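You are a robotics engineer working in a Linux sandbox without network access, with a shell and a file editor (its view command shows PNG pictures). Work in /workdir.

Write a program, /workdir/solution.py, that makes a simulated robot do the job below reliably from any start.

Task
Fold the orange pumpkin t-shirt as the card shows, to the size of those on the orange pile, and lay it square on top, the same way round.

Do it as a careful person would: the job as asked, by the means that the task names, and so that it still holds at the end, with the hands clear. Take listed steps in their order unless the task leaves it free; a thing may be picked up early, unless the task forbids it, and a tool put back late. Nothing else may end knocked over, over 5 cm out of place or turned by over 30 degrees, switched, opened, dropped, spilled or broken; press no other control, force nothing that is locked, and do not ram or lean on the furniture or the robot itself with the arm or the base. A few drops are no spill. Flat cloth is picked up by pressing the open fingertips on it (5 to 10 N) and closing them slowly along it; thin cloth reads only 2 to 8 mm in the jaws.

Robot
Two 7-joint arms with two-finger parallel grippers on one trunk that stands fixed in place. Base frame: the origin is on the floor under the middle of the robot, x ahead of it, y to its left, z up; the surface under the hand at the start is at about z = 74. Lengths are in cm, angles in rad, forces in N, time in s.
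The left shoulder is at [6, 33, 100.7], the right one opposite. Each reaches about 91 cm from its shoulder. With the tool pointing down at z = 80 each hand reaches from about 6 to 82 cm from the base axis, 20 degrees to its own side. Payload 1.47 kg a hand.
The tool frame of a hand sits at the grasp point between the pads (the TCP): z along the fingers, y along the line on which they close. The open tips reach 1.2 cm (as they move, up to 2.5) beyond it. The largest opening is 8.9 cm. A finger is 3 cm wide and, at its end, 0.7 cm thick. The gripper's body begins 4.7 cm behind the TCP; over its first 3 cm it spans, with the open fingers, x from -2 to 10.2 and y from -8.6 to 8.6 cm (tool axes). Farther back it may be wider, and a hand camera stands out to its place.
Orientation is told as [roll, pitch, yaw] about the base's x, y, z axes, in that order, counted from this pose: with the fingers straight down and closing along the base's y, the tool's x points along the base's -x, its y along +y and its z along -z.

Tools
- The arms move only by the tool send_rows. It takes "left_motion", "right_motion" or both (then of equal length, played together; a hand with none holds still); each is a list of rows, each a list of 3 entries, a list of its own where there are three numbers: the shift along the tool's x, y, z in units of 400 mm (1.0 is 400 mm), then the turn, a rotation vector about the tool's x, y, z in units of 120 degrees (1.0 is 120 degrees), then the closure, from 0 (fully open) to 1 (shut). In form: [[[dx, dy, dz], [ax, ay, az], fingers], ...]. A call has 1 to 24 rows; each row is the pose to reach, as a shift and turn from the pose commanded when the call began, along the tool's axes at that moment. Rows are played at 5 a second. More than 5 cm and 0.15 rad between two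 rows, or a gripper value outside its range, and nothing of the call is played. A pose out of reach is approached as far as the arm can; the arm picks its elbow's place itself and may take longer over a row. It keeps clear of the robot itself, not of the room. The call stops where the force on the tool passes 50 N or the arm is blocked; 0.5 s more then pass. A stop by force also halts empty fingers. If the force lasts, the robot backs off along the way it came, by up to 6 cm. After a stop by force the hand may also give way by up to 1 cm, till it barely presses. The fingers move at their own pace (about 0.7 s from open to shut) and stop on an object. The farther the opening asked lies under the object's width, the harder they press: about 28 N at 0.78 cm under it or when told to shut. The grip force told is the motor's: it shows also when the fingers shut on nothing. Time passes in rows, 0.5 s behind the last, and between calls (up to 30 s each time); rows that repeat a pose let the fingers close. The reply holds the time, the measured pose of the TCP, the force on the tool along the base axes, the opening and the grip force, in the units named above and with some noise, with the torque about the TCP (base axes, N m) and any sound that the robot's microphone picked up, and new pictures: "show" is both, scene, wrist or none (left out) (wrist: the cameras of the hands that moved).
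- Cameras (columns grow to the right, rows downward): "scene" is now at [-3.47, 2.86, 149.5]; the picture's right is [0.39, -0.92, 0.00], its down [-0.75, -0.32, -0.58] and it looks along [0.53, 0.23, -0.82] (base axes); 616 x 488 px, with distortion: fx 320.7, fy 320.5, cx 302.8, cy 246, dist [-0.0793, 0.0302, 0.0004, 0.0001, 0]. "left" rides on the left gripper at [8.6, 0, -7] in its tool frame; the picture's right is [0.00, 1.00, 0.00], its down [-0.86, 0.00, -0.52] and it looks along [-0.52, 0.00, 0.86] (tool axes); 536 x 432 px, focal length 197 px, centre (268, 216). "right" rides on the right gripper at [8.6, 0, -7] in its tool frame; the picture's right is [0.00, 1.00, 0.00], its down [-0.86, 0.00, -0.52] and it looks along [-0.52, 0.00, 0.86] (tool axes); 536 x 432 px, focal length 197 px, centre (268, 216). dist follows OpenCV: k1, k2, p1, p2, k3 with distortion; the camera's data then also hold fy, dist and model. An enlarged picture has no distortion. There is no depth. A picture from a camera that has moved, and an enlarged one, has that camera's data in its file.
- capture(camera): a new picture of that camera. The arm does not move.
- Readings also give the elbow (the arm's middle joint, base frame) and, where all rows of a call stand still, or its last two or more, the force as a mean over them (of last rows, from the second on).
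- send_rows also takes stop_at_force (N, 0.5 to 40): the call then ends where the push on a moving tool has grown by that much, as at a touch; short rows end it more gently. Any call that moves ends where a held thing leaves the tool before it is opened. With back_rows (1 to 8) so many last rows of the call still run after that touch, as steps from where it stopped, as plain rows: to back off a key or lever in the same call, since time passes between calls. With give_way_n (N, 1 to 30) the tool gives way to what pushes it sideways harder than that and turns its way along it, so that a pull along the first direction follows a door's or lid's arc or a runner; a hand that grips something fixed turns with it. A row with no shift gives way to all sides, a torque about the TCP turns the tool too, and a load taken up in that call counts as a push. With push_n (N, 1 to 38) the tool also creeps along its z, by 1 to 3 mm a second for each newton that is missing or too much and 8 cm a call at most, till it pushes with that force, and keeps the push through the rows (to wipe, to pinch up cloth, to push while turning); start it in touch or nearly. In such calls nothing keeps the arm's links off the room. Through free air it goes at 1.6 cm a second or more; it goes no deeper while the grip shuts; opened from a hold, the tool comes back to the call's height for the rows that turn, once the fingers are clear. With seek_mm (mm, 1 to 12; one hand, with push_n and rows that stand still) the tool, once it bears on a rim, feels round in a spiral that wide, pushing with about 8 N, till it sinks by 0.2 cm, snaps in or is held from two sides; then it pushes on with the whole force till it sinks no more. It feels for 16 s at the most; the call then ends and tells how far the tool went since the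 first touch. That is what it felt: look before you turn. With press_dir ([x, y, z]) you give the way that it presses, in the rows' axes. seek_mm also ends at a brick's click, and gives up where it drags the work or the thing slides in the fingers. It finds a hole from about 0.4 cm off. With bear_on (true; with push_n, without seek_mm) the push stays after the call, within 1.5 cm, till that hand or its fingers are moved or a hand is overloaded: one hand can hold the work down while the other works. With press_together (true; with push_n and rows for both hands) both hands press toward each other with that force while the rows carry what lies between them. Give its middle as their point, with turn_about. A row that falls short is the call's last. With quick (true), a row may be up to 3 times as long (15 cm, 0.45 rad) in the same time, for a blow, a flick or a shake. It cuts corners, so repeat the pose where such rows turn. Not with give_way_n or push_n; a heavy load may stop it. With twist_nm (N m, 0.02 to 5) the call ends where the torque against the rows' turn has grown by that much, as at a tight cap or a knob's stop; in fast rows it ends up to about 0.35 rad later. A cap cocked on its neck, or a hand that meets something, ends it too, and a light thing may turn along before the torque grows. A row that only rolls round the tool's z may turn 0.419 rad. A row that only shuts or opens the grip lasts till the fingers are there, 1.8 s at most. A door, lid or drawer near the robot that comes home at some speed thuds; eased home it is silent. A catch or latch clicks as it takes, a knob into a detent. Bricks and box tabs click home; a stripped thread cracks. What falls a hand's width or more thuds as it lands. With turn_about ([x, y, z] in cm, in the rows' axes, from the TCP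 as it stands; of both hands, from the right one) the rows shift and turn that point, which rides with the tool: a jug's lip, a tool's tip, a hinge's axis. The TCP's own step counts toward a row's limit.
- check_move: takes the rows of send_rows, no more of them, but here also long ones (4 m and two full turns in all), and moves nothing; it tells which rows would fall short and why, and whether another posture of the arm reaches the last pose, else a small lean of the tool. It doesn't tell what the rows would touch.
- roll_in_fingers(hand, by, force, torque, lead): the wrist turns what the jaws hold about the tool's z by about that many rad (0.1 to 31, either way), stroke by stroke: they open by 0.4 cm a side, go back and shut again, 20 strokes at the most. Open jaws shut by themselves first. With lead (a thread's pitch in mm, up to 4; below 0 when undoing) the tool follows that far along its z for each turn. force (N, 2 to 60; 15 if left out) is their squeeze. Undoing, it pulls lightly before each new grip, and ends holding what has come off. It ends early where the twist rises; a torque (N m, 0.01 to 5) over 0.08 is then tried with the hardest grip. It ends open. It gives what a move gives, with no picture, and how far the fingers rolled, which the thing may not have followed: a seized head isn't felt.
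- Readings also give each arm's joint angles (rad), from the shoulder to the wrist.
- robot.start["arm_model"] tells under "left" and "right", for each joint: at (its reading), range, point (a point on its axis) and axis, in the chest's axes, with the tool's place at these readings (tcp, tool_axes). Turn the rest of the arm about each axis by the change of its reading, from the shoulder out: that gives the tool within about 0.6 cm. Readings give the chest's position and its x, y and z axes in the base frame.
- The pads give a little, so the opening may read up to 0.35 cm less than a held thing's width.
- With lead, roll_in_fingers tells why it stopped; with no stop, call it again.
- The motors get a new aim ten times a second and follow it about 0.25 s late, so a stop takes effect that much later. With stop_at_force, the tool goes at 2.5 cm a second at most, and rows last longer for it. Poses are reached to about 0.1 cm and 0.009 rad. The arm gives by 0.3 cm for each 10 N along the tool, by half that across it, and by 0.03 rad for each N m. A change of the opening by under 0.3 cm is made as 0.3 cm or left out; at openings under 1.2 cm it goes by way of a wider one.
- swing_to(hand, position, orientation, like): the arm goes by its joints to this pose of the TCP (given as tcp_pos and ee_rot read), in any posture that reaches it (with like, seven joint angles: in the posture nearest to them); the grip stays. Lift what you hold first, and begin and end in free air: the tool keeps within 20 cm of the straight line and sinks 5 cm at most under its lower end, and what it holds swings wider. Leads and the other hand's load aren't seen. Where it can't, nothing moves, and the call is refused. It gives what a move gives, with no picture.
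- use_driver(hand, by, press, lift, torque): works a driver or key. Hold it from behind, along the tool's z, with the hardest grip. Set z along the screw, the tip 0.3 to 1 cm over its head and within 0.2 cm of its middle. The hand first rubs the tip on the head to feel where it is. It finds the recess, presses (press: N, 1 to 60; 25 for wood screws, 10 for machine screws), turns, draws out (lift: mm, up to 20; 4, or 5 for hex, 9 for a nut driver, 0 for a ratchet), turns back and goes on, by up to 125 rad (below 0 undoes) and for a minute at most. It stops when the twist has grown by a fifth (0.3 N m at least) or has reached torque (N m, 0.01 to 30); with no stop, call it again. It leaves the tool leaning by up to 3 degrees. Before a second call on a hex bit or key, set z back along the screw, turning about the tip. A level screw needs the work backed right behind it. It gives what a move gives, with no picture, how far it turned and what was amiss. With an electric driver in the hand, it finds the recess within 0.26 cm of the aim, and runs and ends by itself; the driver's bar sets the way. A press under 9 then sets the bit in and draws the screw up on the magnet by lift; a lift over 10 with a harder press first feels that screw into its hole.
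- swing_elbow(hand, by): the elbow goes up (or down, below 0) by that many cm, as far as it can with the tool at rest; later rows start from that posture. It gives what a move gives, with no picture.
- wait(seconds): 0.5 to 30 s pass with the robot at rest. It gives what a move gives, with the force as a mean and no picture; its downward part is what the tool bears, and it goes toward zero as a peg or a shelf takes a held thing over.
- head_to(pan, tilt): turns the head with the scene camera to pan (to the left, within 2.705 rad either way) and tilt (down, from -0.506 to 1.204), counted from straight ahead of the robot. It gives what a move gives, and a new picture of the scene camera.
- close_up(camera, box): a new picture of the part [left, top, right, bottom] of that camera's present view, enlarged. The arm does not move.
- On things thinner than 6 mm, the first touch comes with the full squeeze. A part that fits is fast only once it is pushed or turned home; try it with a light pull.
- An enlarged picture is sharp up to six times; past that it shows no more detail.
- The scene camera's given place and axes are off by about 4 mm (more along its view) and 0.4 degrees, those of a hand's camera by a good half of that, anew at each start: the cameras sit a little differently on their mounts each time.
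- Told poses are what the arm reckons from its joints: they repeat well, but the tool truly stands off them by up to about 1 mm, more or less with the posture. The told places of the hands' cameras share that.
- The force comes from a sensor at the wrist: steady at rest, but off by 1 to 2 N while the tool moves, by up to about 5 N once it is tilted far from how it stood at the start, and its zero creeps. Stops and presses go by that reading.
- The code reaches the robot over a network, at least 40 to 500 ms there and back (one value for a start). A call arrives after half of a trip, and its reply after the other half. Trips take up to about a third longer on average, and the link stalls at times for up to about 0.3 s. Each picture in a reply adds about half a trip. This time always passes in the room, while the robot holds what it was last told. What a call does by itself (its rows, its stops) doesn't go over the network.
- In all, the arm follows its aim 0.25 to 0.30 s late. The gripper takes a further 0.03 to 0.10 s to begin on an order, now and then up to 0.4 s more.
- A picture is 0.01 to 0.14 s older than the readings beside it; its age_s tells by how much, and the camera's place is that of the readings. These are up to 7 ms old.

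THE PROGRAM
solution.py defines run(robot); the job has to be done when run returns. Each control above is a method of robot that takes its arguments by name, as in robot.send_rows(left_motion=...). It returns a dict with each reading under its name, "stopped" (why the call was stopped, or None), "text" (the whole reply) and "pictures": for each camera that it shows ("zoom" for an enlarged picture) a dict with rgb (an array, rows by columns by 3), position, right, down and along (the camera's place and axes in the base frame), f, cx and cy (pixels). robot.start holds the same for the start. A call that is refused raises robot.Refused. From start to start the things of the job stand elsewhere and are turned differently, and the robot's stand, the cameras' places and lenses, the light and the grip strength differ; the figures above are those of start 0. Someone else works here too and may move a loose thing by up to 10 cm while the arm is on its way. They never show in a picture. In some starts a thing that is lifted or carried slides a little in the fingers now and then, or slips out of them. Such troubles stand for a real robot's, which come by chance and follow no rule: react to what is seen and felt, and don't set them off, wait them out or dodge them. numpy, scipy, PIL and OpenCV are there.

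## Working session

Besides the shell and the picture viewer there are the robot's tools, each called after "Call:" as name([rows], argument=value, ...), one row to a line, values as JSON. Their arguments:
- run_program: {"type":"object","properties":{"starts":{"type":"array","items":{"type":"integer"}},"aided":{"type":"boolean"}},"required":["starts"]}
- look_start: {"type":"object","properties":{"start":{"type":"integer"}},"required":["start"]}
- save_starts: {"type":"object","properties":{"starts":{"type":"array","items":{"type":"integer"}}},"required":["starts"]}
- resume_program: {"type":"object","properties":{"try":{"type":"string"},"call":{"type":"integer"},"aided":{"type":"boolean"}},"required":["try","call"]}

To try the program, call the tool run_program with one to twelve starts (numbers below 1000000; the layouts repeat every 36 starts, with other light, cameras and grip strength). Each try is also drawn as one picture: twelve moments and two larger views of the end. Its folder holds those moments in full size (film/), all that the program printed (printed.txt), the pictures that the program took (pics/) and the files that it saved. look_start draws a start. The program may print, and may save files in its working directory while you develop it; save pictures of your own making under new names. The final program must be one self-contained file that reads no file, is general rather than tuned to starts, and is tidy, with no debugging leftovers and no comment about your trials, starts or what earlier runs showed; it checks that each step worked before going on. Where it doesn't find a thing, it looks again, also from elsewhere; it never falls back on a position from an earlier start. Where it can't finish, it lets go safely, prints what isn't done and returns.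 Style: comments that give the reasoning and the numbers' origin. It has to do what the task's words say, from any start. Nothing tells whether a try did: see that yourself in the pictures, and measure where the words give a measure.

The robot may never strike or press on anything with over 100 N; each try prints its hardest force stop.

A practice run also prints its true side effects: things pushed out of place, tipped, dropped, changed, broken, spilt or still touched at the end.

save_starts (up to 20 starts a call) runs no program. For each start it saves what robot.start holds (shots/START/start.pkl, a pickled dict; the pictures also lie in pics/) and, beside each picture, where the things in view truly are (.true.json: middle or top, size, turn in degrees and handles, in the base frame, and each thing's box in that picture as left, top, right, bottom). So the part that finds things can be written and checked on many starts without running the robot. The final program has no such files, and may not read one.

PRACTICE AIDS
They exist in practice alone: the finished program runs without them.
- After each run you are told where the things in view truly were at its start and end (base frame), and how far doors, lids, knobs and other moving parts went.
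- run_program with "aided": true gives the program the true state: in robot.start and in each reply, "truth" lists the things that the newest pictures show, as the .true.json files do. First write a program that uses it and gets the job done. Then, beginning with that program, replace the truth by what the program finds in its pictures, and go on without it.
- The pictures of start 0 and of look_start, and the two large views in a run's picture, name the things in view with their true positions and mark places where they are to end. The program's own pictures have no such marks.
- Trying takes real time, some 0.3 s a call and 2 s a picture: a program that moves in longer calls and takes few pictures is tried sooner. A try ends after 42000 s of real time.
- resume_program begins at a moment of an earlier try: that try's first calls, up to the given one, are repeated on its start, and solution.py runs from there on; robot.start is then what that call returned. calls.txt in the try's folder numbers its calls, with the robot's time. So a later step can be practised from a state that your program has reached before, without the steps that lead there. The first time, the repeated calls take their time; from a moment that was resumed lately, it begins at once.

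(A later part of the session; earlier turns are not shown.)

```bash
cd /workdir; cat src/c_eyes.py src/d_job.py
```

```text
# ---------------------------------------------------------------------------- the pictures

CELL = 0.2  # cm; about what a pixel covers from the heights that the hand looks from
PLAN = np.arange(10, 100, CELL)[:, None] + 1j * np.arange(-35, 105, CELL)


def closed_line(corners):
    """Points every half centimetre round a polygon."""
    ring = np.append(corners, corners[0])
    run = np.append(0, np.cumsum(abs(np.diff(ring))))
    return np.interp(np.arange(0, run[-1], 0.5), run, ring)


def pattern(left, right):
    """An outline from the corners of its two halves, each given from hem to collar."""
    return closed_line(np.concatenate([left, np.conj(right[::-1])]))


# The spread shirt as measured from above: hem corner, armpit, the sleeve's two corners,
# shoulder, neck.
HEM, CUFF_LOW, CUFF_TOP, NECK = 15.05j, 21.8 + 18.9j, 29.8 + 23.7j, 39.85 + 5.05j
OPEN_HALF = np.array([HEM, 23 + 15.2j, CUFF_LOW, CUFF_TOP, 35.2 + 14.7j, 38.6 + 6.4j, NECK, 38.5 + 2j])
WIDTH, LENGTH = 16.8, 19.6  # folded: the card asks for 16.5 x 19.8 cm
FOLDED_HALF = np.array([0.5j * WIDTH, 37.3 + 0.5j * WIDTH, *OPEN_HALF[-3:]])
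SPREAD = pattern(OPEN_HALF, OPEN_HALF)
ONE_SIDE_IN = pattern(FOLDED_HALF, OPEN_HALF)
STRIP = pattern(FOLDED_HALF, FOLDED_HALF)
PACKET_HALF = np.append(0.5j * WIDTH, FOLDED_HALF[1:] - NECK.real + LENGTH) - LENGTH / 2
PACKET = pattern(PACKET_HALF, PACKET_HALF)  # counted from its middle


class Shape(namedtuple("Shape", "origin along outline misfit")):
    """Cloth as found: its frame, its outline in that frame, and how far that strays (cm)."""

    def place(self, point):
        return self.origin + self.along * point

    def reframed(self, origin, toward):
        """The same cloth in a frame that runs from one of its points toward another."""
        along = unit(toward - origin)
        return Shape(self.place(origin), self.along * along, (self.outline - origin) / along, self.misfit)

    def corner(self, near, way, radius=5.0):
        """The point of the outline round near that lies farthest that way."""
        distance = abs(self.outline - near)
        points = self.outline[distance < distance.min() + radius]
        reach = (points / unit(way)).real
        return points[reach > reach.max() - 0.15].mean()

    def edge(self, near, way):
        """Where a finger's width (3 cm) going that way through near leaves the cloth."""
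        way = unit(way)
        points = (self.outline - near) / way
        points = points[(abs(points.imag) < 1.5) & (abs(points.real) < 6)]
        if not len(points):
            raise Failed("the cloth's edge is not where its shape says")
        return near + way * np.percentile(points.real, 60)


def fit(outline, model, bearings):
    """Lay the model on the outline by closest points, from each of these first bearings."""
    tree = cKDTree(xy(outline))
    shapes = []
    for along in bearings:
        near = outline
        for _ in range(25):
            origin = near.mean() - along * model.mean()
            near = outline[tree.query(xy(origin + along * model))[1]]
            along = unit(np.vdot(model - model.mean(), near - near.mean()))
        own = (outline - origin) / along
        misses = np.append(abs(origin + along * model - near), cKDTree(xy(model)).query(xy(own))[0])
        shapes.append(Shape(origin, along, own, np.sqrt(np.mean(misses ** 2))))
    return min(shapes, key=lambda shape: shape.misfit)


class View:
    """A hand camera's picture, redrawn as a plan of the level at some height over the table."""

    def __init__(self, picture, height=0.3):
        self.picture = picture
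        rays = np.dstack([PLAN.real, PLAN.imag, np.full(PLAN.shape, TABLE + height)]) - picture["position"]
        depth = np.maximum(rays @ picture["along"], 1e-3)
        column, row = ((picture[centre] - 0.5 + picture["f"] * (rays @ picture[axis]) / depth).astype(np.float32)
                       for centre, axis in (("cx", "right"), ("cy", "down")))
        plan = cv2.remap(np.asarray(picture["rgb"], np.float32), column, row, cv2.INTER_LINEAR)
        self.rgb = cv2.GaussianBlur(plan, (0, 0), 0.8) + 1
        red, green, blue = np.moveaxis(self.rgb, 2, 0)
        self.light = self.rgb.max(2)
        self.colourful = 1 - self.rgb.min(2) / self.light
        # Ratios hold in any light: blue to red is 0.25 on the cloth and over 0.8 on the table.
        self.orange = (blue < 0.52 * red) & (green < 0.7 * red) & (blue < green) & (red > 50)

    def outlines(self, mask, least):
        """The outlines of the mask's patches of at least that area (cm2), the largest first."""
        mask = cv2.morphologyEx(mask.astype(np.uint8), cv2.MORPH_OPEN, np.ones((3, 3), np.uint8))
        rings = cv2.findContours(mask, cv2.RETR_EXTERNAL, cv2.CHAIN_APPROX_NONE)[0]
        return [PLAN[ring[:, 0, 1], ring[:, 0, 0]] for ring in sorted(rings, key=cv2.contourArea, reverse=True)
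                if cv2.contourArea(ring) * CELL ** 2 >= least]

    def ink(self, outline):
        """The points of the black print inside an outline."""
        ring = np.round(xy(outline - PLAN[0, 0])[:, ::-1] / CELL).astype(np.int32)
        inside = cv2.fillPoly(np.zeros(PLAN.shape, np.uint8), [ring], 1)
        inside = cv2.erode(inside, np.ones((15, 15), np.uint8)) > 0  # rims lie in shadow
        return PLAN[inside & (self.light < 0.62 * np.median(self.light[inside])) & (self.colourful < 0.62)]

    def table_edge(self, at):
        """The x at which the pale table top ends, between that place and the robot."""
        beside = abs(PLAN[0].imag - at.imag) < 30
        pale = (self.colourful < 0.3) & (self.light > 20)
        level = np.median(self.light[pale & (abs(PLAN - at) < 25)])
        share = (pale & (self.light > 0.65 * level))[:, beside].mean(1)
        x = PLAN[:, 0].real
        off = x[(share < 0.2) & (x < at.real - 10)]
        return off.max() if len(off) else None


# ---------------------------------------------------------------------------- the job

PARKED = Pose(35 - 24j, 20, 60 * DEG)  # the right hand, out of the left camera's way
# Lying nearly across the robot, the shirt has its hem by the right hand and its sleeves by the
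# left one, and just fits between the table's edge and the card behind it.
LAID_ALONG = turn(68 * DEG)

TAPER = 0.6  # the hem end is folded this much narrower, so that it stays hidden under the front

Grip = namedtuple("Grip", "edge inward yaw bite lean", defaults=(0j,))


def eased(count):
    """Parts of a way, up to 1, that begin and end slowly."""
    part = np.arange(1, count + 1) / count
    return part * part * (3 - 2 * part)


class Job:
    def __init__(self, robot):
        self.robot = robot
        self.arms = Arms(robot)
        self.edge = None  # x of the table's near edge
        self.limit = None  # y of the nearest thing to the right of the shirt
        self.shirt = None  # its Shape, as last seen

    def picture(self, hand="left"):
        return self.robot.capture(camera=hand)["pictures"][hand]

    def look(self, at, yaw, height):
        """A picture from over a place."""
        self.arms.travel({"left": look_pose(at, yaw, height), "right": PARKED})
        for hand in HANDS:
            self.arms.raise_elbow(hand)
        self.arms.settle()
        return self.picture()

    def cloths(self, view, least):
        """Outlines of orange things on the table; the floor beyond it is nearly orange too."""
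        return view.outlines(view.orange & (PLAN.real > self.edge), least)

    def survey(self):
        """Find the table's edge, the shirt and the room there is beside it."""
        for at in (55 + 30j, 48 + 15j, 62 + 45j):
            view = View(self.look(at, 0, 58))
            self.edge = view.table_edge(at)
            if self.edge is None:
                continue
            shapes = [fit(o, SPREAD, turn(np.arange(8) * 45 * DEG)) for o in self.cloths(view, 700)]
            self.shirt = min(shapes, key=lambda shape: shape.misfit, default=None)
            if self.shirt is None or self.shirt.misfit > 1.5:
                continue
            right = self.shirt.place(self.shirt.outline).imag.min()
            beside = (abs(PLAN.real - self.edge - 21) < 19) & (PLAN.imag < right - 1)
            things = view.outlines(beside & (view.colourful > 0.4) & (view.light > 40), 10)
            self.limit = max([right - 22] + [thing.imag.max() for thing in things])
            return len(view.ink(self.shirt.place(self.shirt.outline))) * CELL ** 2 > 8
        raise Failed("no spread shirt is to be seen")

    def see_shirt(self, model, origin, along):
        """Look at the shirt, which should lie about there with about that outline."""
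        middle = origin + along * model.mean()
        for shift, height in ((0, 46), (6j, 58)):
            view = View(self.look(middle + shift, 70 * DEG, height), 1.5 if model is PACKET else 0.6)
            outlines = [o for o in self.cloths(view, 200) if abs(o.mean() - middle) < 20]
            if outlines:
                self.shirt = fit(outlines[0], model, along * turn(np.array([-0.4, 0, 0.4])))
                return view
        raise Failed("the shirt is not to be seen")

    def pinch(self, grips):
        """Take edges of the cloth: one finger stands on it, bite from its edge, and stays there
        while the other one comes over the table from outside and sweeps the edge up against it."""
        outside = 0.9  # more than the pictures are off by
        arms = self.arms
        arms.press({hand: Pose(g.edge + g.inward * (g.bite - outside) / 2, 1.3, g.yaw, g.lean, g.bite + outside)
                    for hand, g in grips.items()}, 7)
        arms.move({hand: arms.pose[hand].moved(g.inward * (arms.pose[hand].gap / 2 - 0.2), gap=0)
                   for hand, g in grips.items()}, rows=8, push=7)
        self.check_hold()

    def check_hold(self):
        for hand in HANDS:
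            if not self.arms.holds(hand):
                raise Failed(f"the {hand} hand does not hold the shirt")

    def carry(self, stations, speed):
        self.arms.move({hand: [station[hand] for station in stations] for hand in HANDS}, speed)
        self.check_hold()

    def let_go(self, away):
        """Open and draw off along the cloth's edge outward, which strokes the pinched lip flat."""
        arms = self.arms
        arms.move({hand: arms.pose[hand].moved(0.8 * away[hand], gap=3) for hand in HANDS}, rows=3)
        arms.move({hand: arms.pose[hand].moved(4 * away[hand], 0.5) for hand in HANDS}, 10)

    def grip(self, near, inward, bite):
        """A grip on the shirt's edge near a point of it, with the camera toward the collar."""
        shirt = self.shirt
        way = shirt.along * unit(inward)
        return Grip(shirt.place(shirt.edge(near, -inward)), way, closing_along(way, np.angle(shirt.along)), bite)

    def flip(self):
        """Lift the shirt by its right side till it hangs, and lay it down toward the robot."""
        arms, shirt = self.arms, self.shirt
        grips = {"left": self.grip(31.4 - 21.2j, -1 + 1j, 2.5), "right": self.grip(2 - HEM, 1j, 2.5)}
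        self.pinch(grips)
        # It hangs with the collar end a little low, or the shoulders would curl round.
        first, last = shirt.along * turn(-8 * DEG), LAID_ALONG * turn(8 * DEG)
        origin = complex(self.edge + 15.5, self.limit + 7.5)
        start, end = arms.pose["right"].at, origin + LAID_ALONG * (2 + 12j)
        span = (arms.pose["left"].at - start) / first
        drop = ((shirt.place(shirt.outline) - start) / first).imag.max()
        swing = np.angle(last / first)
        near = 1j * last

        def both(at, z, swung, rolled, lean):
            """The right hand there, and the left one where the shirt, turned so far, has its grip."""
            poses = {}
            for hand, grip in grips.items():
                offset = span if hand == "left" else 0j
                mirror = -2 * np.angle(grip.inward / (1j * first)) * rolled / 180
                poses[hand] = Pose(
                    at + first * turn(swing * swung) * complex(offset.real, offset.imag * np.cos(rolled * DEG)),
                    z - offset.imag * np.sin(rolled * DEG), grip.yaw + swing * swung + mirror, -near * lean * DEG, 0)
            return poses

        top = end - near * drop
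        self.carry([both(start, 2.2, 0, 20, 0), both(start + 3j * first, 10, 0.1, 60, 0),
                    both(0.55 * start + 0.45 * top, 0.85 * drop, 0.7, 80, 25), both(top, drop + 2.5, 1, 90, 40)], 16)
        self.carry([both(end - near * drop * out, drop * high, 1, rolled, lean) for out, high, rolled, lean in (
            (0.82, 0.92, 92, 40), (0.46, 0.53, 110, 30), (0.17, 0.24, 140, 15), (0, 0.07, 180, 0))], 16)
        self.let_go({hand: -last * np.conj(grip.inward / first) for hand, grip in grips.items()})
        self.see_shirt(SPREAD, origin, LAID_ALONG)

    def fold_side(self, side):
        """Fold the left (1) or right (-1) side in, by its cuff and its hem corner."""
        arms, shirt = self.arms, self.shirt

        def own(point):
            return complex(point.real, side * point.imag)

        # The middle line runs up to the collar: from the hem's middle, or beside the first fold.
        collar = (shirt.corner(NECK, 1 + 0.2j, 2.5) + shirt.corner(NECK.conjugate(), 1 - 0.2j, 2.5)) / 2
        left, right = shirt.edge(3 + (HEM if side > 0 else 0.5j * WIDTH), 1j), shirt.edge(3 - HEM, -1j)
        foot = (left + right) / 2 if side > 0 else left - 0.5j * (WIDTH - TAPER)
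        shirt = self.shirt = shirt.reframed(foot - 3, collar)
        grips = {"left": self.grip(own(0.35 * CUFF_LOW + 0.65 * CUFF_TOP), own(-1j * (CUFF_TOP - CUFF_LOW)), 2.0),
                 "right": self.grip(shirt.corner(own(HEM), own(-1 + 1j)) + 2, own(-1j), 2.0)}
        self.pinch(grips)
        stations = []
        for part in eased(14):
            station = {}
            for hand, grip in grips.items():
                start = arms.pose[hand].at
                point = own((start - shirt.origin) / shirt.along)
                # The bend itself takes up 0.7 cm of the flap.
                radius = point.imag - (WIDTH - TAPER * (1 - point.real / 30)) / 2 - 0.35
                landing = 1.7 if hand == "right" else 2.5 if side > 0 else 3.2
                across = -1j * side * shirt.along
                station[hand] = Pose(
                    start + across * radius * (1 - np.cos(np.pi * part)),
                    0.3 + (landing - 0.3) * part + 0.8 * radius * np.sin(np.pi * part),
                    grip.yaw - 2 * np.angle(grip.inward / across) * part, -across * 25 * DEG * part, 0)
            stations.append(station)
        self.carry(stations, 24)
        self.let_go({hand: -shirt.along * np.conj(grip.inward / shirt.along) for hand, grip in grips.items()})
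        self.see_shirt(ONE_SIDE_IN if side > 0 else STRIP, shirt.origin, shirt.along)

    def slide(self, model, points, frames):
        """Press both hands lightly on points of the shirt and slide it through (origin, bearing)s."""
        arms = self.arms

        def pose(hand, origin, bearing, z):
            yaw = bearing - 90 * DEG
            lean = 15 * DEG * turn(yaw) if hand == "right" else 0j  # keeps the forearms apart
            return Pose(origin + turn(bearing) * points[hand], z, yaw, lean)

        arms.press({hand: pose(hand, self.shirt.origin, np.angle(self.shirt.along), 1.6) for hand in HANDS}, 4)
        arms.move({hand: [pose(hand, *frame, arms.pose[hand].z) for frame in frames] for hand in HANDS}, 10, push=4)
        self.see_shirt(model, frames[-1][0], turn(frames[-1][1]))

    def draw_near(self):
        """Bring the far sleeve away from the card, so that the hand has room over it."""
        self.slide(ONE_SIDE_IN, {"left": 30 - 9j, "right": 8 - 4j},
                   [(complex(self.edge + 11.5, self.limit + 7.5), 85 * DEG)])

    def turn_strip(self):
        """Swing the hem away from the robot, keeping the collar end on the table."""
        self.slide(STRIP, {"left": 30, "right": 8}, [
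            (complex(self.edge - 36 * np.cos(bearing) + 12 * np.sin(bearing), self.limit + 7.5 - 4 * np.cos(bearing)),
             bearing) for bearing in np.linspace(100, 180, 5) * DEG])

    def end_grips(self, near, bite):
        """Both hands, back to back, on the end of the shirt that lies away from the robot."""
        shirt = self.shirt
        ahead = -shirt.along
        return {hand: Grip(shirt.place(shirt.edge(near - 6j * side, -1)), shirt.along,
                           np.angle(ahead) + side * 90 * DEG, bite, -1j * side * ahead * 4 * DEG)
                for hand, side in SIDE.items()}

    def fold_hem(self):
        """Bring the hem up to the collar."""
        arms, shirt = self.arms, self.shirt
        self.pinch(self.end_grips(0, 2.4))
        start = dict(arms.pose)
        crease = shirt.outline.real.max() - LENGTH + V["crease"]
        pull = 4.0

        def station(angle):
            poses = {}
            for hand, pose in start.items():
                radius = crease - ((pose.at - shirt.origin) / shirt.along).real
                poses[hand] = pose.moved(shirt.along * (radius * (1 - np.cos(angle)) - pull),
                                         z=1 + 2.2 * angle / np.pi + 0.85 * radius * np.sin(angle),
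                                         lean=pose.lean - shirt.along * 15 * DEG)
            return poses

        self.carry([station(angle * DEG) for angle in range(20, 101, 10)], 12)
        self.carry([station(angle * DEG) for angle in range(110, 181, 10)], 12)
        self.let_go({hand: shirt.along for hand in HANDS})
        self.see_shirt(PACKET, shirt.place(crease + LENGTH / 2 - pull), shirt.along)
```

```bash
cd /workdir; cat dev/mk.sh dev/hook.py dev/t_fold.py dev/t_res.py dev/off.py dev/mont.py; ls tries 2>/dev/null | tail -20; ls -d */
```

```text
#!/bin/bash
cd /workdir; cat src/*.py dev/hook.py dev/$1.py > solution.py; python3 -m py_compile solution.py

# ---- dev hooks
import time as _time, traceback as _tb
_T0 = _time.time()
_LOG = open("log.txt", "w")
def log(*a):
    print(*a, file=_LOG, flush=True)
def c1(z):
    return f"({z.real:.1f},{z.imag:.1f})"
class Spy:
    def __init__(s, robot):
        s._r = robot; s.start = robot.start; s.Refused = robot.Refused; s.n = 0; s.told = None; s.truth = robot.start.get("truth")
    def __getattr__(s, name):
        def call(**kw):
            s.n += 1
            who = [f.name for f in _tb.extract_stack() if f.filename.endswith("solution.py") and f.name not in ("call", "send", "move", "run")]
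            try:
                r = getattr(s._r, name)(**kw)
            except s.Refused as e:
                log(s.n, name, who, "REFUSED", e); raise
            line = f"{s.n} {name} {'/'.join(who)} t={r.get('clock')} w={_time.time()-_T0:.0f}"
            if r.get("stopped"): line += " STOP " + r["stopped"]
            if "left_tcp_pos" in r:
                for h in HANDS:
                    if name == "send_rows" and h + "_motion" not in kw: continue
                    line += f"\n     {h[0]} {np.round(r[h+'_tcp_pos'],1).tolist()} F{r[h+'_force']} g{r[h+'_finger_gap']} q{np.round(r[h+'_joint angles'],1).tolist()}"
                extra = [l for l in r["text"].split("\n") if l and not l.startswith(("left_", "right_", "left joints", "right joints", "chest", "head", "clock", "truth"))]
                if extra: line += "\n     TEXT " + " | ".join(extra)[:400]
            if r.get("truth") and r.get("pictures"):
                s.truth = r["truth"]
                t = [[x.get(k) for k in ("centre", "top_z", "own_corners", "neck")] if x["name"].startswith("orange pump") else [x["centre"], x["yaw"]] for x in r["truth"] if "t-shirt" in x["name"]]
                if t != s.told: line += f"\n     TRUTH {t}"
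                s.told = t
            log(line)
            return r
        return call
def zoom(job, P, size=30, cam="scene"):
    P = np.array(P, float)
    if cam == "scene":
        if not hasattr(job, "scene"): job.scene = job.robot.start.get("pictures", {}).get("scene") or job.robot.capture(camera="scene")["pictures"]["scene"]
        c = job.scene; W, H = 616, 488
    else:
        p, R = job.arms.pose[cam].frame(); W, H = 536, 432
        c = dict(position=p + R @ [8.6, 0, -7], right=R @ [0, 1, 0], down=R @ [-.856, 0, -.517], along=R @ [-.517, 0, .856], f=197.2, cx=268, cy=216)
    d = P - c["position"]; z = d @ c["along"]
    u = c["cx"] + c["f"] * (d @ c["right"]) / z; v = c["cy"] + c["f"] * (d @ c["down"]) / z
    r = c["f"] * size / 2 / z
    try:
        job.robot.close_up(camera=cam, box=[int(max(0, u - r * W / H)), int(max(0, v - r)), int(min(W, u + r * W / H)), int(min(H, v + r))])
    except job.robot.Refused:
        pass
def which(robot):
    """the start number, from the first pose"""
    p = robot.start.get("left_tcp_pos", [0, 0, 0])
    return min(STARTS, key=lambda s: np.linalg.norm(np.subtract(STARTS[s], p)))
STARTS = {0: [39.71, 41.65, 104.35], 1: [42.02, 45.41, 105.11], 2: [33.86, 52.75, 105.34], 3: [39.23, 49.15, 108.24], 4: [39.94, 50.02, 106.93], 5: [40.54, 43.21, 104.3], 6: [39.68, 50.33, 105.16], 7: [44.37, 46.22, 104.1], 8: [36.61, 53.19, 107.75], 9: [39.0, 51.06, 106.58], 10: [36.74, 44.43, 98.96], 11: [36.85, 49.43, 99.84], 12: [40.77, 49.33, 108.21], 13: [34.53, 45.08, 101.79], 14: [40.38, 48.27, 108.21], 15: [34.98, 44.78, 101.9], 16: [38.48, 51.23, 106.82], 17: [45.34, 48.78, 103.5], 18: [39.11, 51.38, 108.17], 19: [42.99, 47.45, 106.89]}
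V = dict(crease=0.0)
class Dev(Job):
    def see_shirt(self, model, origin, along):
        v = Job.see_shirt(self, model, origin, along)
        s = self.shirt; o = s.outline
        log("SEEN", c1(s.origin), f"{np.angle(s.along)/DEG:.1f} off {c1((s.origin-origin)/along)} misfit {s.misfit:.2f} u {o.real.min():.1f}..{o.real.max():.1f} v {o.imag.min():.1f}..{o.imag.max():.1f}")
        m = s.place(model.mean()); zoom(self, [m.real, m.imag, 74], 26 if model is PACKET else 44, "left")
        return v
def run(robot):
    robot = Spy(robot)
    job = Dev(robot)
    log("face up", job.survey(), job.edge, job.limit)
    p = [t for t in robot.start["truth"] if t["name"].startswith("folded")][0]["centre"]
    job.look(complex(*p[:2]), 0, 36)
    try:
        job.flip(); job.fold_side(1); job.draw_near(); job.fold_side(-1); job.turn_strip(); job.fold_hem()
    except Failed as e: print(e); log(_tb.format_exc())
V = dict(crease=0.0)
class Dev(Job):
    def see_shirt(self, model, origin, along):
        v = Job.see_shirt(self, model, origin, along)
        s = self.shirt; o = s.outline
        log("SEEN", c1(s.origin), f"{np.angle(s.along)/DEG:.1f} off {c1((s.origin-origin)/along)} misfit {s.misfit:.2f} u {o.real.min():.1f}..{o.real.max():.1f} v {o.imag.min():.1f}..{o.imag.max():.1f}")
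        m = s.place(model.mean()); zoom(self, [m.real, m.imag, 74], 26 if model is PACKET else 44, "left")
        return v
def run(robot):
    robot = Spy(robot)
    job = Dev(robot)
    job.edge, job.limit = 24.6, -10.0
    try:
        job.see_shirt(SPREAD, complex(job.edge + 15, job.limit + 7.5), LAID_ALONG)
        job.fold_side(1); job.draw_near(); job.fold_side(-1); job.turn_strip(); job.fold_hem()
    except Failed as e: print(e); log(_tb.format_exc())
import sys,glob,json
sys.path.insert(0,'/workdir/dev')
from geo import load
from mont import montage
for f in sorted(glob.glob('/workdir/src/*.py')): exec(open(f).read())
def truth(f):
    return json.load(open(f.replace('.png','.true.json')))['things']
def plan_img(v,mask=None):
    im=np.clip(v.rgb,0,255).astype(np.uint8)[:,:,::-1].copy()
    if mask is not None:
        cv2.drawContours(im,cv2.findContours(mask.astype(np.uint8),cv2.RETR_LIST,cv2.CHAIN_APPROX_NONE)[0],-1,(255,0,0),1)
    return im
def dots(im,pts,col):
    for p in np.atleast_1d(pts):
        q=(p-PLAN[0,0])/CELL; cv2.circle(im,(int(round(q.imag)),int(round(q.real))),1,col,-1)
def truth(d):
    s=d.split('start')[1].split('/')[0]
    return sum([json.load(open(f'/workdir/shots/{s}/pics/000_{c}.true.json'))['things'] for c in ('scene','left','right')],[])
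import sys, cv2, numpy as np
def montage(files, cols, out, scale=1.0, labels=None):
    ims=[cv2.imread(f) if isinstance(f,str) else f for f in files]
    h=max(i.shape[0] for i in ims); w=max(i.shape[1] for i in ims)
    rows=(len(ims)+cols-1)//cols
    M=np.zeros((rows*h,cols*w,3),np.uint8)
    for k,i in enumerate(ims):
        r,c=divmod(k,cols)
        M[r*h:r*h+i.shape[0],c*w:c*w+i.shape[1]]=i
        lab=labels[k] if labels else (files[k] if isinstance(files[k],str) else str(k))
        cv2.putText(M,lab.replace("/workdir/","").replace("runs/","").replace("pics/","")[-40:],(c*w+5,r*h+20),cv2.FONT_HERSHEY_SIMPLEX,0.6,(0,255,0),2)
    if scale!=1: M=cv2.resize(M,None,fx=scale,fy=scale,interpolation=cv2.INTER_AREA)
    cv2.imwrite(out,M)
if __name__=='__main__':
    montage(sys.argv[4:],int(sys.argv[2]),sys.argv[1],float(sys.argv[3]))
__pycache__/
dev/
pics/
runs/
shots/
src/
start0/
```

```bash
cd /workdir; ls runs | tail -30; ls runs/029_start17 runs/029_start17/pics; cat runs/029_start17/log.txt | cut -c1-260
```

```text
021_start0
022_start0
023_start0
024_start0
025_start0
026_start1
026_start10
026_start13
026_start17
026_start19
026_start2
026_start3
026_start4
026_start5
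026_start6
026_start7
026_start8
027_start1
027_start10
027_start17
027_start19
027_start3
027_start5
028_start1
028_start10
028_start17
028_start19
028_start3
028_start5
029_start17
runs/029_start17:
calls.txt
film
film.png
log.txt
pics
printed.txt
solution.py

runs/029_start17/pics:
028_left.json
028_left.png
029_zoom.json
029_zoom.png
041_left.json
041_left.png
042_zoom.json
042_zoom.png
052_left.json
052_left.png
053_zoom.json
053_zoom.png
065_left.json
065_left.png
066_zoom.json
066_zoom.png
077_left.json
077_left.png
078_zoom.json
078_zoom.png
093_left.json
093_left.png
094_zoom.json
094_zoom.png
1 wait __init__/__init__ t=40.6 w=194
     l [44.4, 9.8, 111.4] F[-0.1, -0.2, -0.2] g8.89 q[0.0, -0.1, 0.6, 1.7, -0.2, 1.6, 1.8]
     r [35.0, -24.0, 95.1] F[0.1, -0.1, 0.1] g8.89 q[0.1, -0.6, 0.2, 2.6, 0.1, 1.1, -0.8]
2 send_rows see_shirt/see_shirt/look/travel t=41.9 w=195
     l [44.6, 9.3, 111.4] F[0.2, 0.3, -0.1] g8.89 q[0.0, -0.0, 0.6, 1.7, -0.2, 1.6, 1.9]
     r [35.0, -24.0, 95.2] F[0.0, 0.0, -0.1] g8.89 q[0.1, -0.6, 0.2, 2.6, 0.1, 1.1, -0.8]
3 wait see_shirt/see_shirt/look/settle t=43.0 w=196
     l [44.6, 9.4, 111.4] F[-0.2, 0.0, 0.1] g8.89 q[0.0, -0.0, 0.6, 1.7, -0.2, 1.6, 1.9]
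     r [35.0, -24.0, 95.2] F[0.0, 0.0, -0.1] g8.89 q[0.1, -0.6, 0.2, 2.6, 0.1, 1.1, -0.8]
4 capture see_shirt/see_shirt/look/picture t=None w=196
     TRUTH [[[45.1, 16.6, 74.3], 76.0, [[51.4, -7.1, 74.2], [25.8, 2.9, 75.4], [28.8, 32.2, 76.0], [67.8, 16.6, 74.1]], [51.5, 33.2, 74.2]]]
SEEN (37.3,-2.5) 68.4 off (-0.8,2.1) misfit 0.95 u 0.8..39.2 v -22.0..21.8
5 close_up see_shirt/zoom t=None w=197
6 send_rows fold_side/pinch/press/travel t=47.8 w=204
     l [28.1, 30.7, 77.9] F[-0.2, 0.1, -0.2] g2.92 q[-0.1, -0.4, 0.3, 3.1, 0.2, 0.5, 1.7]
     r [26.0, 5.1, 77.8] F[-0.1, -0.2, -0.2] g2.88 q[0.4, 0.3, 0.7, 2.4, -0.3, 0.6, 0.1]
7 send_rows fold_side/pinch/press t=49.5 w=214
     l [28.2, 30.7, 76.7] F[0.0, 1.0, 5.6] g2.95 q[-0.1, -0.3, 0.3, 3.1, 0.2, 0.5, 1.7]
     r [26.1, 5.2, 76.7] F[-0.7, -1.6, 6.5] g2.92 q[0.4, 0.3, 0.6, 2.4, -0.4, 0.5, 0.2]
8 send_rows fold_side/pinch t=51.8 w=237
     l [29.4, 30.9, 76.7] F[-2.0, -0.6, 8.6] g0.29 q[-0.1, -0.3, 0.3, 3.0, 0.2, 0.5, 1.7]
     r [27.2, 4.9, 76.7] F[-2.0, 0.7, 7.7] g0.25 q[0.4, 0.3, 0.6, 2.4, -0.4, 0.5, 0.1]
9 send_rows fold_side/carry t=55.3 w=270
     l [50.8, 22.7, 78.7] F[0.1, -0.4, -0.2] g0.29 q[-0.0, 0.6, 0.3, 1.8, -0.2, 1.2, 1.1]
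     r [35.2, 1.7, 77.8] F[-0.2, 0.3, 0.1] g0.25 q[0.0, 0.5, 0.7, 2.1, 0.1, 0.8, -0.5]
10 send_rows fold_side/let_go t=56.6 w=278
     l [51.2, 22.1, 78.7] F[0.0, -0.1, -0.4] g2.99 q[-0.0, 0.6, 0.3, 1.8, -0.2, 1.2, 1.1]
     r [36.0, 1.4, 77.8] F[-0.1, 0.3, 0.1] g2.99 q[0.0, 0.5, 0.7, 2.1, 0.0, 0.8, -0.5]
11 send_rows fold_side/let_go t=57.9 w=284
     l [53.8, 19.0, 79.2] F[0.3, 0.0, -0.7] g2.99 q[0.0, 0.7, 0.3, 1.6, -0.2, 1.3, 1.1]
     r [39.8, -0.0, 78.4] F[-0.3, 0.5, 0.3] g2.99 q[-0.0, 0.6, 0.7, 2.0, 0.0, 0.9, -0.6]
12 send_rows fold_side/see_shirt/see_shirt/look/travel t=61.0 w=287
     l [46.7, 7.4, 111.3] F[-0.2, 0.3, -0.2] g8.89 q[0.3, 0.1, 0.4, 1.5, -0.2, 1.6, 1.9]
     r [35.0, -24.0, 95.0] F[0.0, 0.1, -0.1] g8.89 q[-0.3, -0.7, 0.5, 2.6, 0.3, 1.2, -1.0]
13 wait fold_side/see_shirt/see_shirt/look/settle t=62.1 w=288
     l [46.7, 7.4, 111.3] F[-0.1, 0.2, -0.1] g8.89 q[0.3, 0.1, 0.4, 1.5, -0.2, 1.6, 1.9]
     r [35.0, -24.0, 95.0] F[0.1, 0.0, -0.1] g8.89 q[-0.3, -0.7, 0.5, 2.6, 0.3, 1.2, -1.0]
14 capture fold_side/see_shirt/see_shirt/look/picture t=None w=288
     TRUTH [[[47.2, 15.5, 74.5], 76.1, [[51.1, -7.2, 74.2], [35.3, -0.8, 75.3], [51.9, 22.7, 74.7], [67.8, 16.6, 74.1]], [51.2, 33.2, 74.2]]]
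SEEN (36.6,-2.3) 68.5 off (-0.1,1.0) misfit 0.66 u 0.5..39.3 v -22.7..8.2
15 close_up fold_side/see_shirt/zoom t=None w=289
16 send_rows draw_near/slide/press/travel t=66.9 w=293
     l [55.9, 22.3, 76.8] F[0.0, 0.1, 0.0] g8.89 q[-0.0, 0.5, 0.3, 2.1, -0.2, 0.6, -0.0]
     r [42.9, 3.8, 76.9] F[-0.2, -0.1, -0.2] g8.89 q[-1.3, -0.9, 2.1, 2.1, 0.8, 0.7, 0.7]
17 send_rows draw_near/slide/press t=68.6 w=302
     l [55.8, 22.2, 76.0] F[0.2, -0.2, 0.0] g8.89 q[-0.0, 0.5, 0.2, 2.1, -0.2, 0.6, -0.0]
     r [43.1, 3.6, 76.0] F[0.0, -0.4, -0.2] g8.89 q[-1.3, -0.9, 2.1, 2.1, 0.8, 0.6, 0.7]
18 send_rows draw_near/slide/press t=70.3 w=315
     l [55.9, 22.2, 75.4] F[-1.0, 0.0, 3.8] g8.89 q[-0.0, 0.5, 0.2, 2.1, -0.2, 0.6, -0.0]
     r [43.3, 3.6, 75.8] F[-1.4, -0.5, 4.6] g8.89 q[-1.3, -0.9, 2.1, 2.1, 0.8, 0.6, 0.7]
19 send_rows draw_near/slide t=72.0 w=332
     l [47.8, 26.5, 75.4] F[0.8, -1.2, 4.3] g8.89 q[-0.1, 0.3, 0.2, 2.4, -0.1, 0.5, 0.2]
     r [40.8, 5.1, 75.8] F[1.6, -1.0, 7.8] g8.93 q[-1.3, -0.8, 2.2, 2.1, 0.8, 0.5, 0.5]
20 send_rows draw_near/slide/see_shirt/see_shirt/look/travel t=75.8 w=340
     l [40.3, 10.0, 111.3] F[0.0, 0.3, 0.1] g8.89 q[-0.0, -0.2, 0.7, 1.8, -0.1, 1.6, 1.8]
     r [35.0, -24.1, 94.9] F[-0.3, -0.1, 0.0] g8.89 q[-0.2, -0.6, 0.5, 2.6, 0.3, 1.1, -1.0]
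21 wait draw_near/slide/see_shirt/see_shirt/look/settle t=77.0 w=340
     l [40.3, 10.0, 111.2] F[0.1, 0.2, 0.1] g8.89 q[-0.0, -0.2, 0.7, 1.8, -0.1, 1.6, 1.8]
     r [35.0, -24.1, 94.9] F[-0.3, -0.1, 0.0] g8.89 q[-0.2, -0.6, 0.5, 2.6, 0.3, 1.1, -1.0]
22 capture draw_near/slide/see_shirt/see_shirt/look/picture t=None w=341
     TRUTH [[[42.3, 17.8, 74.5], 76.6, [[51.6, -3.1, 74.2], [34.9, -1.0, 75.3], [45.7, 25.6, 76.0], [61.4, 25.0, 74.1]], [42.9, 35.5, 74.2]]]
SEEN (36.5,-2.2) 82.7 off (0.4,-0.4) misfit 1.12 u 0.3..39.3 v -21.4..7.6
23 close_up draw_near/slide/see_shirt/zoom t=None w=342
24 send_rows fold_side/pinch/press/travel t=80.9 w=346
     l [60.3, 23.3, 77.8] F[0.1, -0.2, -0.3] g2.84 q[-0.2, 0.6, 0.4, 1.9, -0.3, 0.7, 1.3]
     r [50.8, -0.5, 77.8] F[0.0, -0.3, -0.4] g2.88 q[0.0, 0.7, 0.7, 1.9, -0.5, 0.8, -0.5]
25 send_rows fold_side/pinch/press t=82.6 w=355
     l [60.4, 23.3, 76.7] F[-1.0, 0.2, 5.8] g2.88 q[-0.2, 0.6, 0.4, 1.9, -0.3, 0.7, 1.3]
     r [50.9, -0.5, 76.7] F[-0.9, -0.6, 5.4] g2.88 q[0.1, 0.7, 0.6, 1.9, -0.6, 0.8, -0.5]
26 send_rows fold_side/pinch t=84.9 w=376
     l [59.6, 23.9, 76.6] F[1.2, -1.1, 7.2] g0.4 q[-0.2, 0.6, 0.4, 1.9, -0.3, 0.7, 1.3]
     r [49.9, -0.3, 76.7] F[1.7, -0.5, 8.0] g0.29 q[0.1, 0.7, 0.6, 1.9, -0.6, 0.8, -0.4]
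27 send_rows fold_side/carry t=88.4 w=410
     l [38.2, 26.8, 79.3] F[-0.4, 0.1, 0.0] g0.36 q[0.2, -0.1, 0.2, 3.0, 0.6, -0.2, 1.8]
     r [41.2, 0.7, 77.7] F[-0.1, -0.6, -0.2] g0.25 q[0.4, 0.4, 0.5, 2.3, -1.2, 0.5, 0.4]
28 send_rows fold_side/let_go t=89.7 w=420
     l [37.6, 26.4, 79.3] F[-0.1, 0.2, 0.0] g2.95 q[0.1, -0.2, 0.3, 3.0, 0.6, -0.1, 1.8]
     r [40.4, 0.7, 77.8] F[-0.1, -0.7, -0.2] g2.99 q[0.4, 0.3, 0.5, 2.3, -1.2, 0.5, 0.4]
29 send_rows fold_side/let_go t=91.0 w=428
     l [34.1, 24.8, 79.9] F[-0.1, 0.2, -0.1] g2.95 q[-0.1, -0.4, 0.7, 3.0, 0.5, 0.2, 2.0]
     r [36.6, 1.2, 78.2] F[-0.1, -0.6, -0.3] g2.99 q[0.4, 0.3, 0.5, 2.4, -1.1, 0.6, 0.4]
30 send_rows fold_side/see_shirt/see_shirt/look/travel t=94.1 w=432
     l [37.0, 10.3, 111.1] F[0.1, 0.1, 0.1] g8.86 q[-0.2, -0.4, 0.7, 1.9, 0.0, 1.6, 1.8]
     r [35.0, -24.0, 95.0] F[-0.2, -0.1, -0.3] g8.89 q[0.3, -0.6, 0.0, 2.6, 0.0, 1.1, -0.8]
31 wait fold_side/see_shirt/see_shirt/look/settle t=95.2 w=433
     l [37.0, 10.3, 111.2] F[-0.1, 0.3, 0.1] g8.86 q[-0.2, -0.4, 0.7, 1.9, 0.0, 1.6, 1.8]
     r [35.0, -24.0, 95.0] F[-0.1, -0.1, -0.3] g8.89 q[0.3, -0.6, 0.0, 2.6, 0.0, 1.1, -0.8]
32 capture fold_side/see_shirt/see_shirt/look/picture t=None w=434
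     TRUTH [[[40.2, 17.8, 74.8], 77.1, [[42.2, -2.0, 76.0], [35.0, -1.0, 75.3], [46.1, 25.7, 75.1], [36.5, 27.0, 76.5]], [42.9, 35.6, 74.2]]]
SEEN (37.4,-2.3) 83.1 off (0.0,-0.3) misfit 0.62 u 0.5..39.1 v -8.8..8.4
33 close_up fold_side/see_shirt/zoom t=None w=434
34 send_rows turn_strip/slide/press/travel t=99.6 w=439
     l [40.9, 27.5, 76.8] F[-0.1, -0.1, 0.0] g8.86 q[-0.0, 0.1, 0.2, 2.7, -0.0, 0.4, 0.0]
     r [38.1, 5.7, 76.8] F[-0.4, -0.4, 0.2] g8.89 q[0.4, 0.4, 0.5, 2.2, -0.8, 0.6, 1.7]
35 send_rows turn_strip/slide/press t=101.3 w=451
     l [40.9, 27.5, 76.0] F[-0.1, 0.2, 0.5] g8.86 q[-0.0, 0.1, 0.2, 2.7, -0.0, 0.4, 0.1]
     r [38.2, 5.6, 76.1] F[-0.1, -0.2, -0.1] g8.89 q[0.4, 0.5, 0.5, 2.2, -0.9, 0.6, 1.7]
36 send_rows turn_strip/slide/press t=103.0 w=468
     l [41.0, 27.5, 75.7] F[-0.4, 0.1, 3.2] g8.93 q[-0.0, 0.1, 0.2, 2.7, -0.0, 0.4, 0.0]
     r [38.4, 5.8, 75.8] F[-0.8, -0.7, 3.7] g8.89 q[0.4, 0.5, 0.5, 2.2, -0.9, 0.6, 1.7]
37 send_rows turn_strip/slide t=107.9 w=519
     l [30.5, 1.5, 75.5] F[0.4, 1.1, 4.6] g8.96 q[0.6, 0.2, 0.3, 2.5, -0.2, 0.4, 2.6]
     r [52.8, 1.4, 75.7] F[0.7, 1.4, 5.9] g8.96 q[-0.3, 0.9, 0.9, 1.9, -0.8, 0.6, -0.5]
38 send_rows turn_strip/slide/see_shirt/see_shirt/look/travel t=111.3 w=529
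     l [39.0, -5.1, 111.3] F[0.0, 0.2, -0.2] g8.86 q[0.6, 0.2, 0.4, 1.3, -0.3, 1.7, 2.2]
     r [35.0, -24.0, 94.9] F[0.1, 0.1, 0.2] g8.89 q[-1.9, 0.9, 2.3, 2.6, -0.6, 1.3, -0.2]
39 swing_to turn_strip/slide/see_shirt/see_shirt/look/raise_elbow t=115.2 w=531
     l [39.0, -5.1, 111.3] F[0.1, 0.2, 0.0] g8.86 q[0.6, 0.2, 0.4, 1.3, -0.3, 1.7, 2.2]
     r [35.0, -24.0, 95.3] F[-0.2, -0.1, 0.2] g8.89 q[0.6, -0.6, -0.3, 2.6, -0.2, 1.1, -0.6]
40 wait turn_strip/slide/see_shirt/see_shirt/look/settle t=116.3 w=532
     l [39.0, -5.1, 111.3] F[0.0, 0.3, 0.1] g8.86 q[0.6, 0.2, 0.4, 1.3, -0.3, 1.7, 2.2]
     r [35.0, -24.0, 95.2] F[-0.2, 0.0, 0.2] g8.89 q[0.6, -0.6, -0.3, 2.6, -0.2, 1.1, -0.6]
41 capture turn_strip/slide/see_shirt/see_shirt/look/picture t=None w=532
     TRUTH [[[39.7, 1.0, 74.7], 76.9, [[59.7, 1.8, 75.4], [58.2, -5.0, 75.4], [31.6, 7.3, 74.7], [30.9, -2.6, 76.4]], [22.8, 3.6, 72.8]]]
SEEN (61.0,-2.3) 171.1 off (-0.4,3.8) misfit 1.26 u 1.8..37.8 v -8.6..8.7
42 close_up turn_strip/slide/see_shirt/zoom t=None w=533
43 send_rows fold_hem/pinch/press/travel t=122.9 w=536
     l [59.1, 4.2, 88.4] F[-0.2, 0.0, 0.1] g3.2 q[0.3, 0.5, 0.2, 1.6, -0.0, 1.0, 1.9]
     r [56.8, -7.9, 88.4] F[-0.2, 0.3, -0.2] g3.2 q[0.6, 0.4, -0.1, 1.8, 0.1, 0.9, 2.1]
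44 send_rows fold_hem/pinch/press/travel t=124.3 w=539
     l [59.1, 4.2, 77.8] F[-0.2, -0.1, -0.1] g3.2 q[0.3, 0.7, 0.2, 1.7, -0.1, 0.8, 1.9]
     r [56.8, -7.9, 77.8] F[-0.1, 0.3, -0.2] g3.2 q[0.5, 0.6, -0.1, 1.9, 0.2, 0.7, 2.0]
45 send_rows fold_hem/pinch/press t=126.0 w=549
     l [59.2, 4.2, 76.8] F[-0.8, 0.5, 6.8] g3.24 q[0.3, 0.7, 0.2, 1.7, -0.1, 0.8, 1.9]
     r [56.9, -7.7, 76.9] F[-1.1, -0.8, 6.8] g3.2 q[0.5, 0.6, -0.1, 1.9, 0.2, 0.7, 2.0]
46 send_rows fold_hem/pinch t=128.3 w=571
     l [57.9, 4.3, 76.8] F[1.5, -0.5, 6.6] g0.47 q[0.3, 0.7, 0.2, 1.7, -0.1, 0.7, 1.9]
     r [55.7, -7.5, 76.9] F[1.6, 0.1, 6.5] g0.68 q[0.6, 0.5, -0.1, 1.9, 0.2, 0.6, 2.1]
47 send_rows fold_hem/carry t=132.0 w=604
     l [44.8, 6.4, 90.0] F[-0.1, 0.0, 0.1] g0.32 q[0.4, -0.1, 0.2, 2.4, -0.1, 0.5, 2.1]
     r [43.0, -5.6, 89.7] F[0.0, 0.1, -0.1] g0.58 q[0.9, -0.1, -0.2, 2.4, -0.3, 0.6, 2.6]
48 send_rows fold_hem/carry t=135.8 w=640
     l [33.5, 8.2, 79.3] F[-0.2, -0.3, 0.5] g0.32 q[0.3, -0.1, 0.4, 2.8, -0.4, 0.1, 2.5]
     r [32.0, -3.9, 79.3] F[0.1, -0.3, 0.0] g0.58 q[-0.7, -0.3, 1.7, 2.7, 0.3, 0.3, 2.5]
49 send_rows fold_hem/let_go t=137.1 w=651
     l [32.7, 8.4, 79.4] F[-0.1, -0.1, 0.2] g2.95 q[0.3, -0.1, 0.4, 2.8, -0.4, 0.1, 2.5]
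     r [31.2, -3.7, 79.3] F[0.2, -0.7, -0.1] g2.99 q[-0.6, -0.3, 1.7, 2.7, 0.3, 0.3, 2.5]
50 send_rows fold_hem/let_go t=138.4 w=660
     l [28.7, 8.9, 79.9] F[0.0, 0.0, -0.2] g2.95 q[0.5, -0.2, 0.4, 2.9, -0.2, 0.2, 2.5]
     r [27.3, -3.2, 79.8] F[0.1, -0.1, 0.0] g2.99 q[-0.3, -0.4, 1.5, 2.7, 0.4, 0.3, 2.5]
51 send_rows fold_hem/see_shirt/see_shirt/look/travel t=144.4 w=670
     l [34.9, -4.1, 109.2] F[0.0, 0.1, -0.1] g8.5 q[0.6, 0.1, 0.4, 1.6, -0.2, 1.6, 2.3]
     r [34.4, -22.2, 94.4] F[-0.4, 0.1, -0.1] g8.42 q[0.5, -0.6, -0.1, 2.6, -0.1, 1.1, -0.4]
52 send_rows fold_hem/see_shirt/see_shirt/look/travel t=145.7 w=671
     l [35.5, -5.3, 111.1] F[0.0, 0.1, 0.0] g8.89 q[0.7, 0.2, 0.4, 1.4, -0.2, 1.7, 2.3]
     r [35.0, -24.0, 95.0] F[-0.1, 0.5, -0.1] g8.89 q[0.5, -0.6, -0.2, 2.6, -0.1, 1.1, -0.7]
53 wait fold_hem/see_shirt/see_shirt/look/settle t=146.9 w=671
     l [35.5, -5.3, 111.1] F[0.1, 0.1, 0.0] g8.89 q[0.7, 0.2, 0.4, 1.4, -0.2, 1.7, 2.3]
     r [35.0, -24.0, 95.0] F[-0.1, 0.4, -0.3] g8.89 q[0.5, -0.6, -0.2, 2.6, -0.1, 1.1, -0.7]
54 capture fold_hem/see_shirt/see_shirt/look/picture t=None w=672
     TRUTH [[[36.8, 1.1, 75.3], 78.5, [[30.7, 6.9, 77.0], [29.7, -1.1, 76.3], [34.8, 6.6, 74.5], [33.7, -3.5, 75.2]], [25.3, 3.2, 74.2]]]
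SEEN (34.8,1.5) 170.1 off (2.4,0.3) misfit 0.55 u -10.7..10.3 v -8.7..8.3
55 close_up fold_hem/see_shirt/zoom t=None w=672
```

View /workdir/start0/pics/000_scene.png

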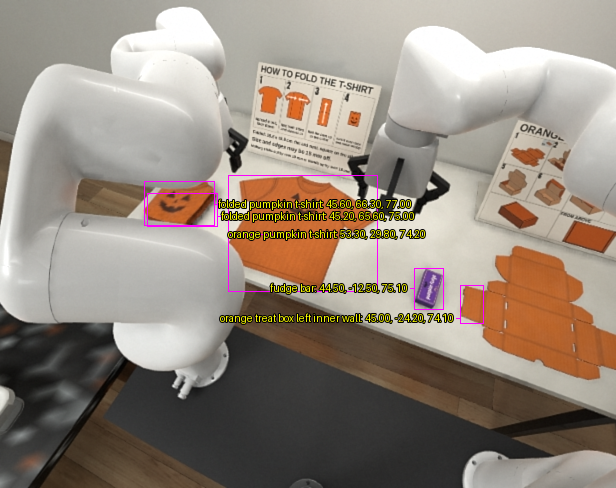

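```bash
cd /workdir; python3 dev/mont.py /tmp/a.png 3 0.8 runs/029_start17/pics/*zoom.png; python3 -c "
import cv2; print(cv2.imread('/tmp/a.png').shape)"
```

```text
(691, 1286, 3)
```

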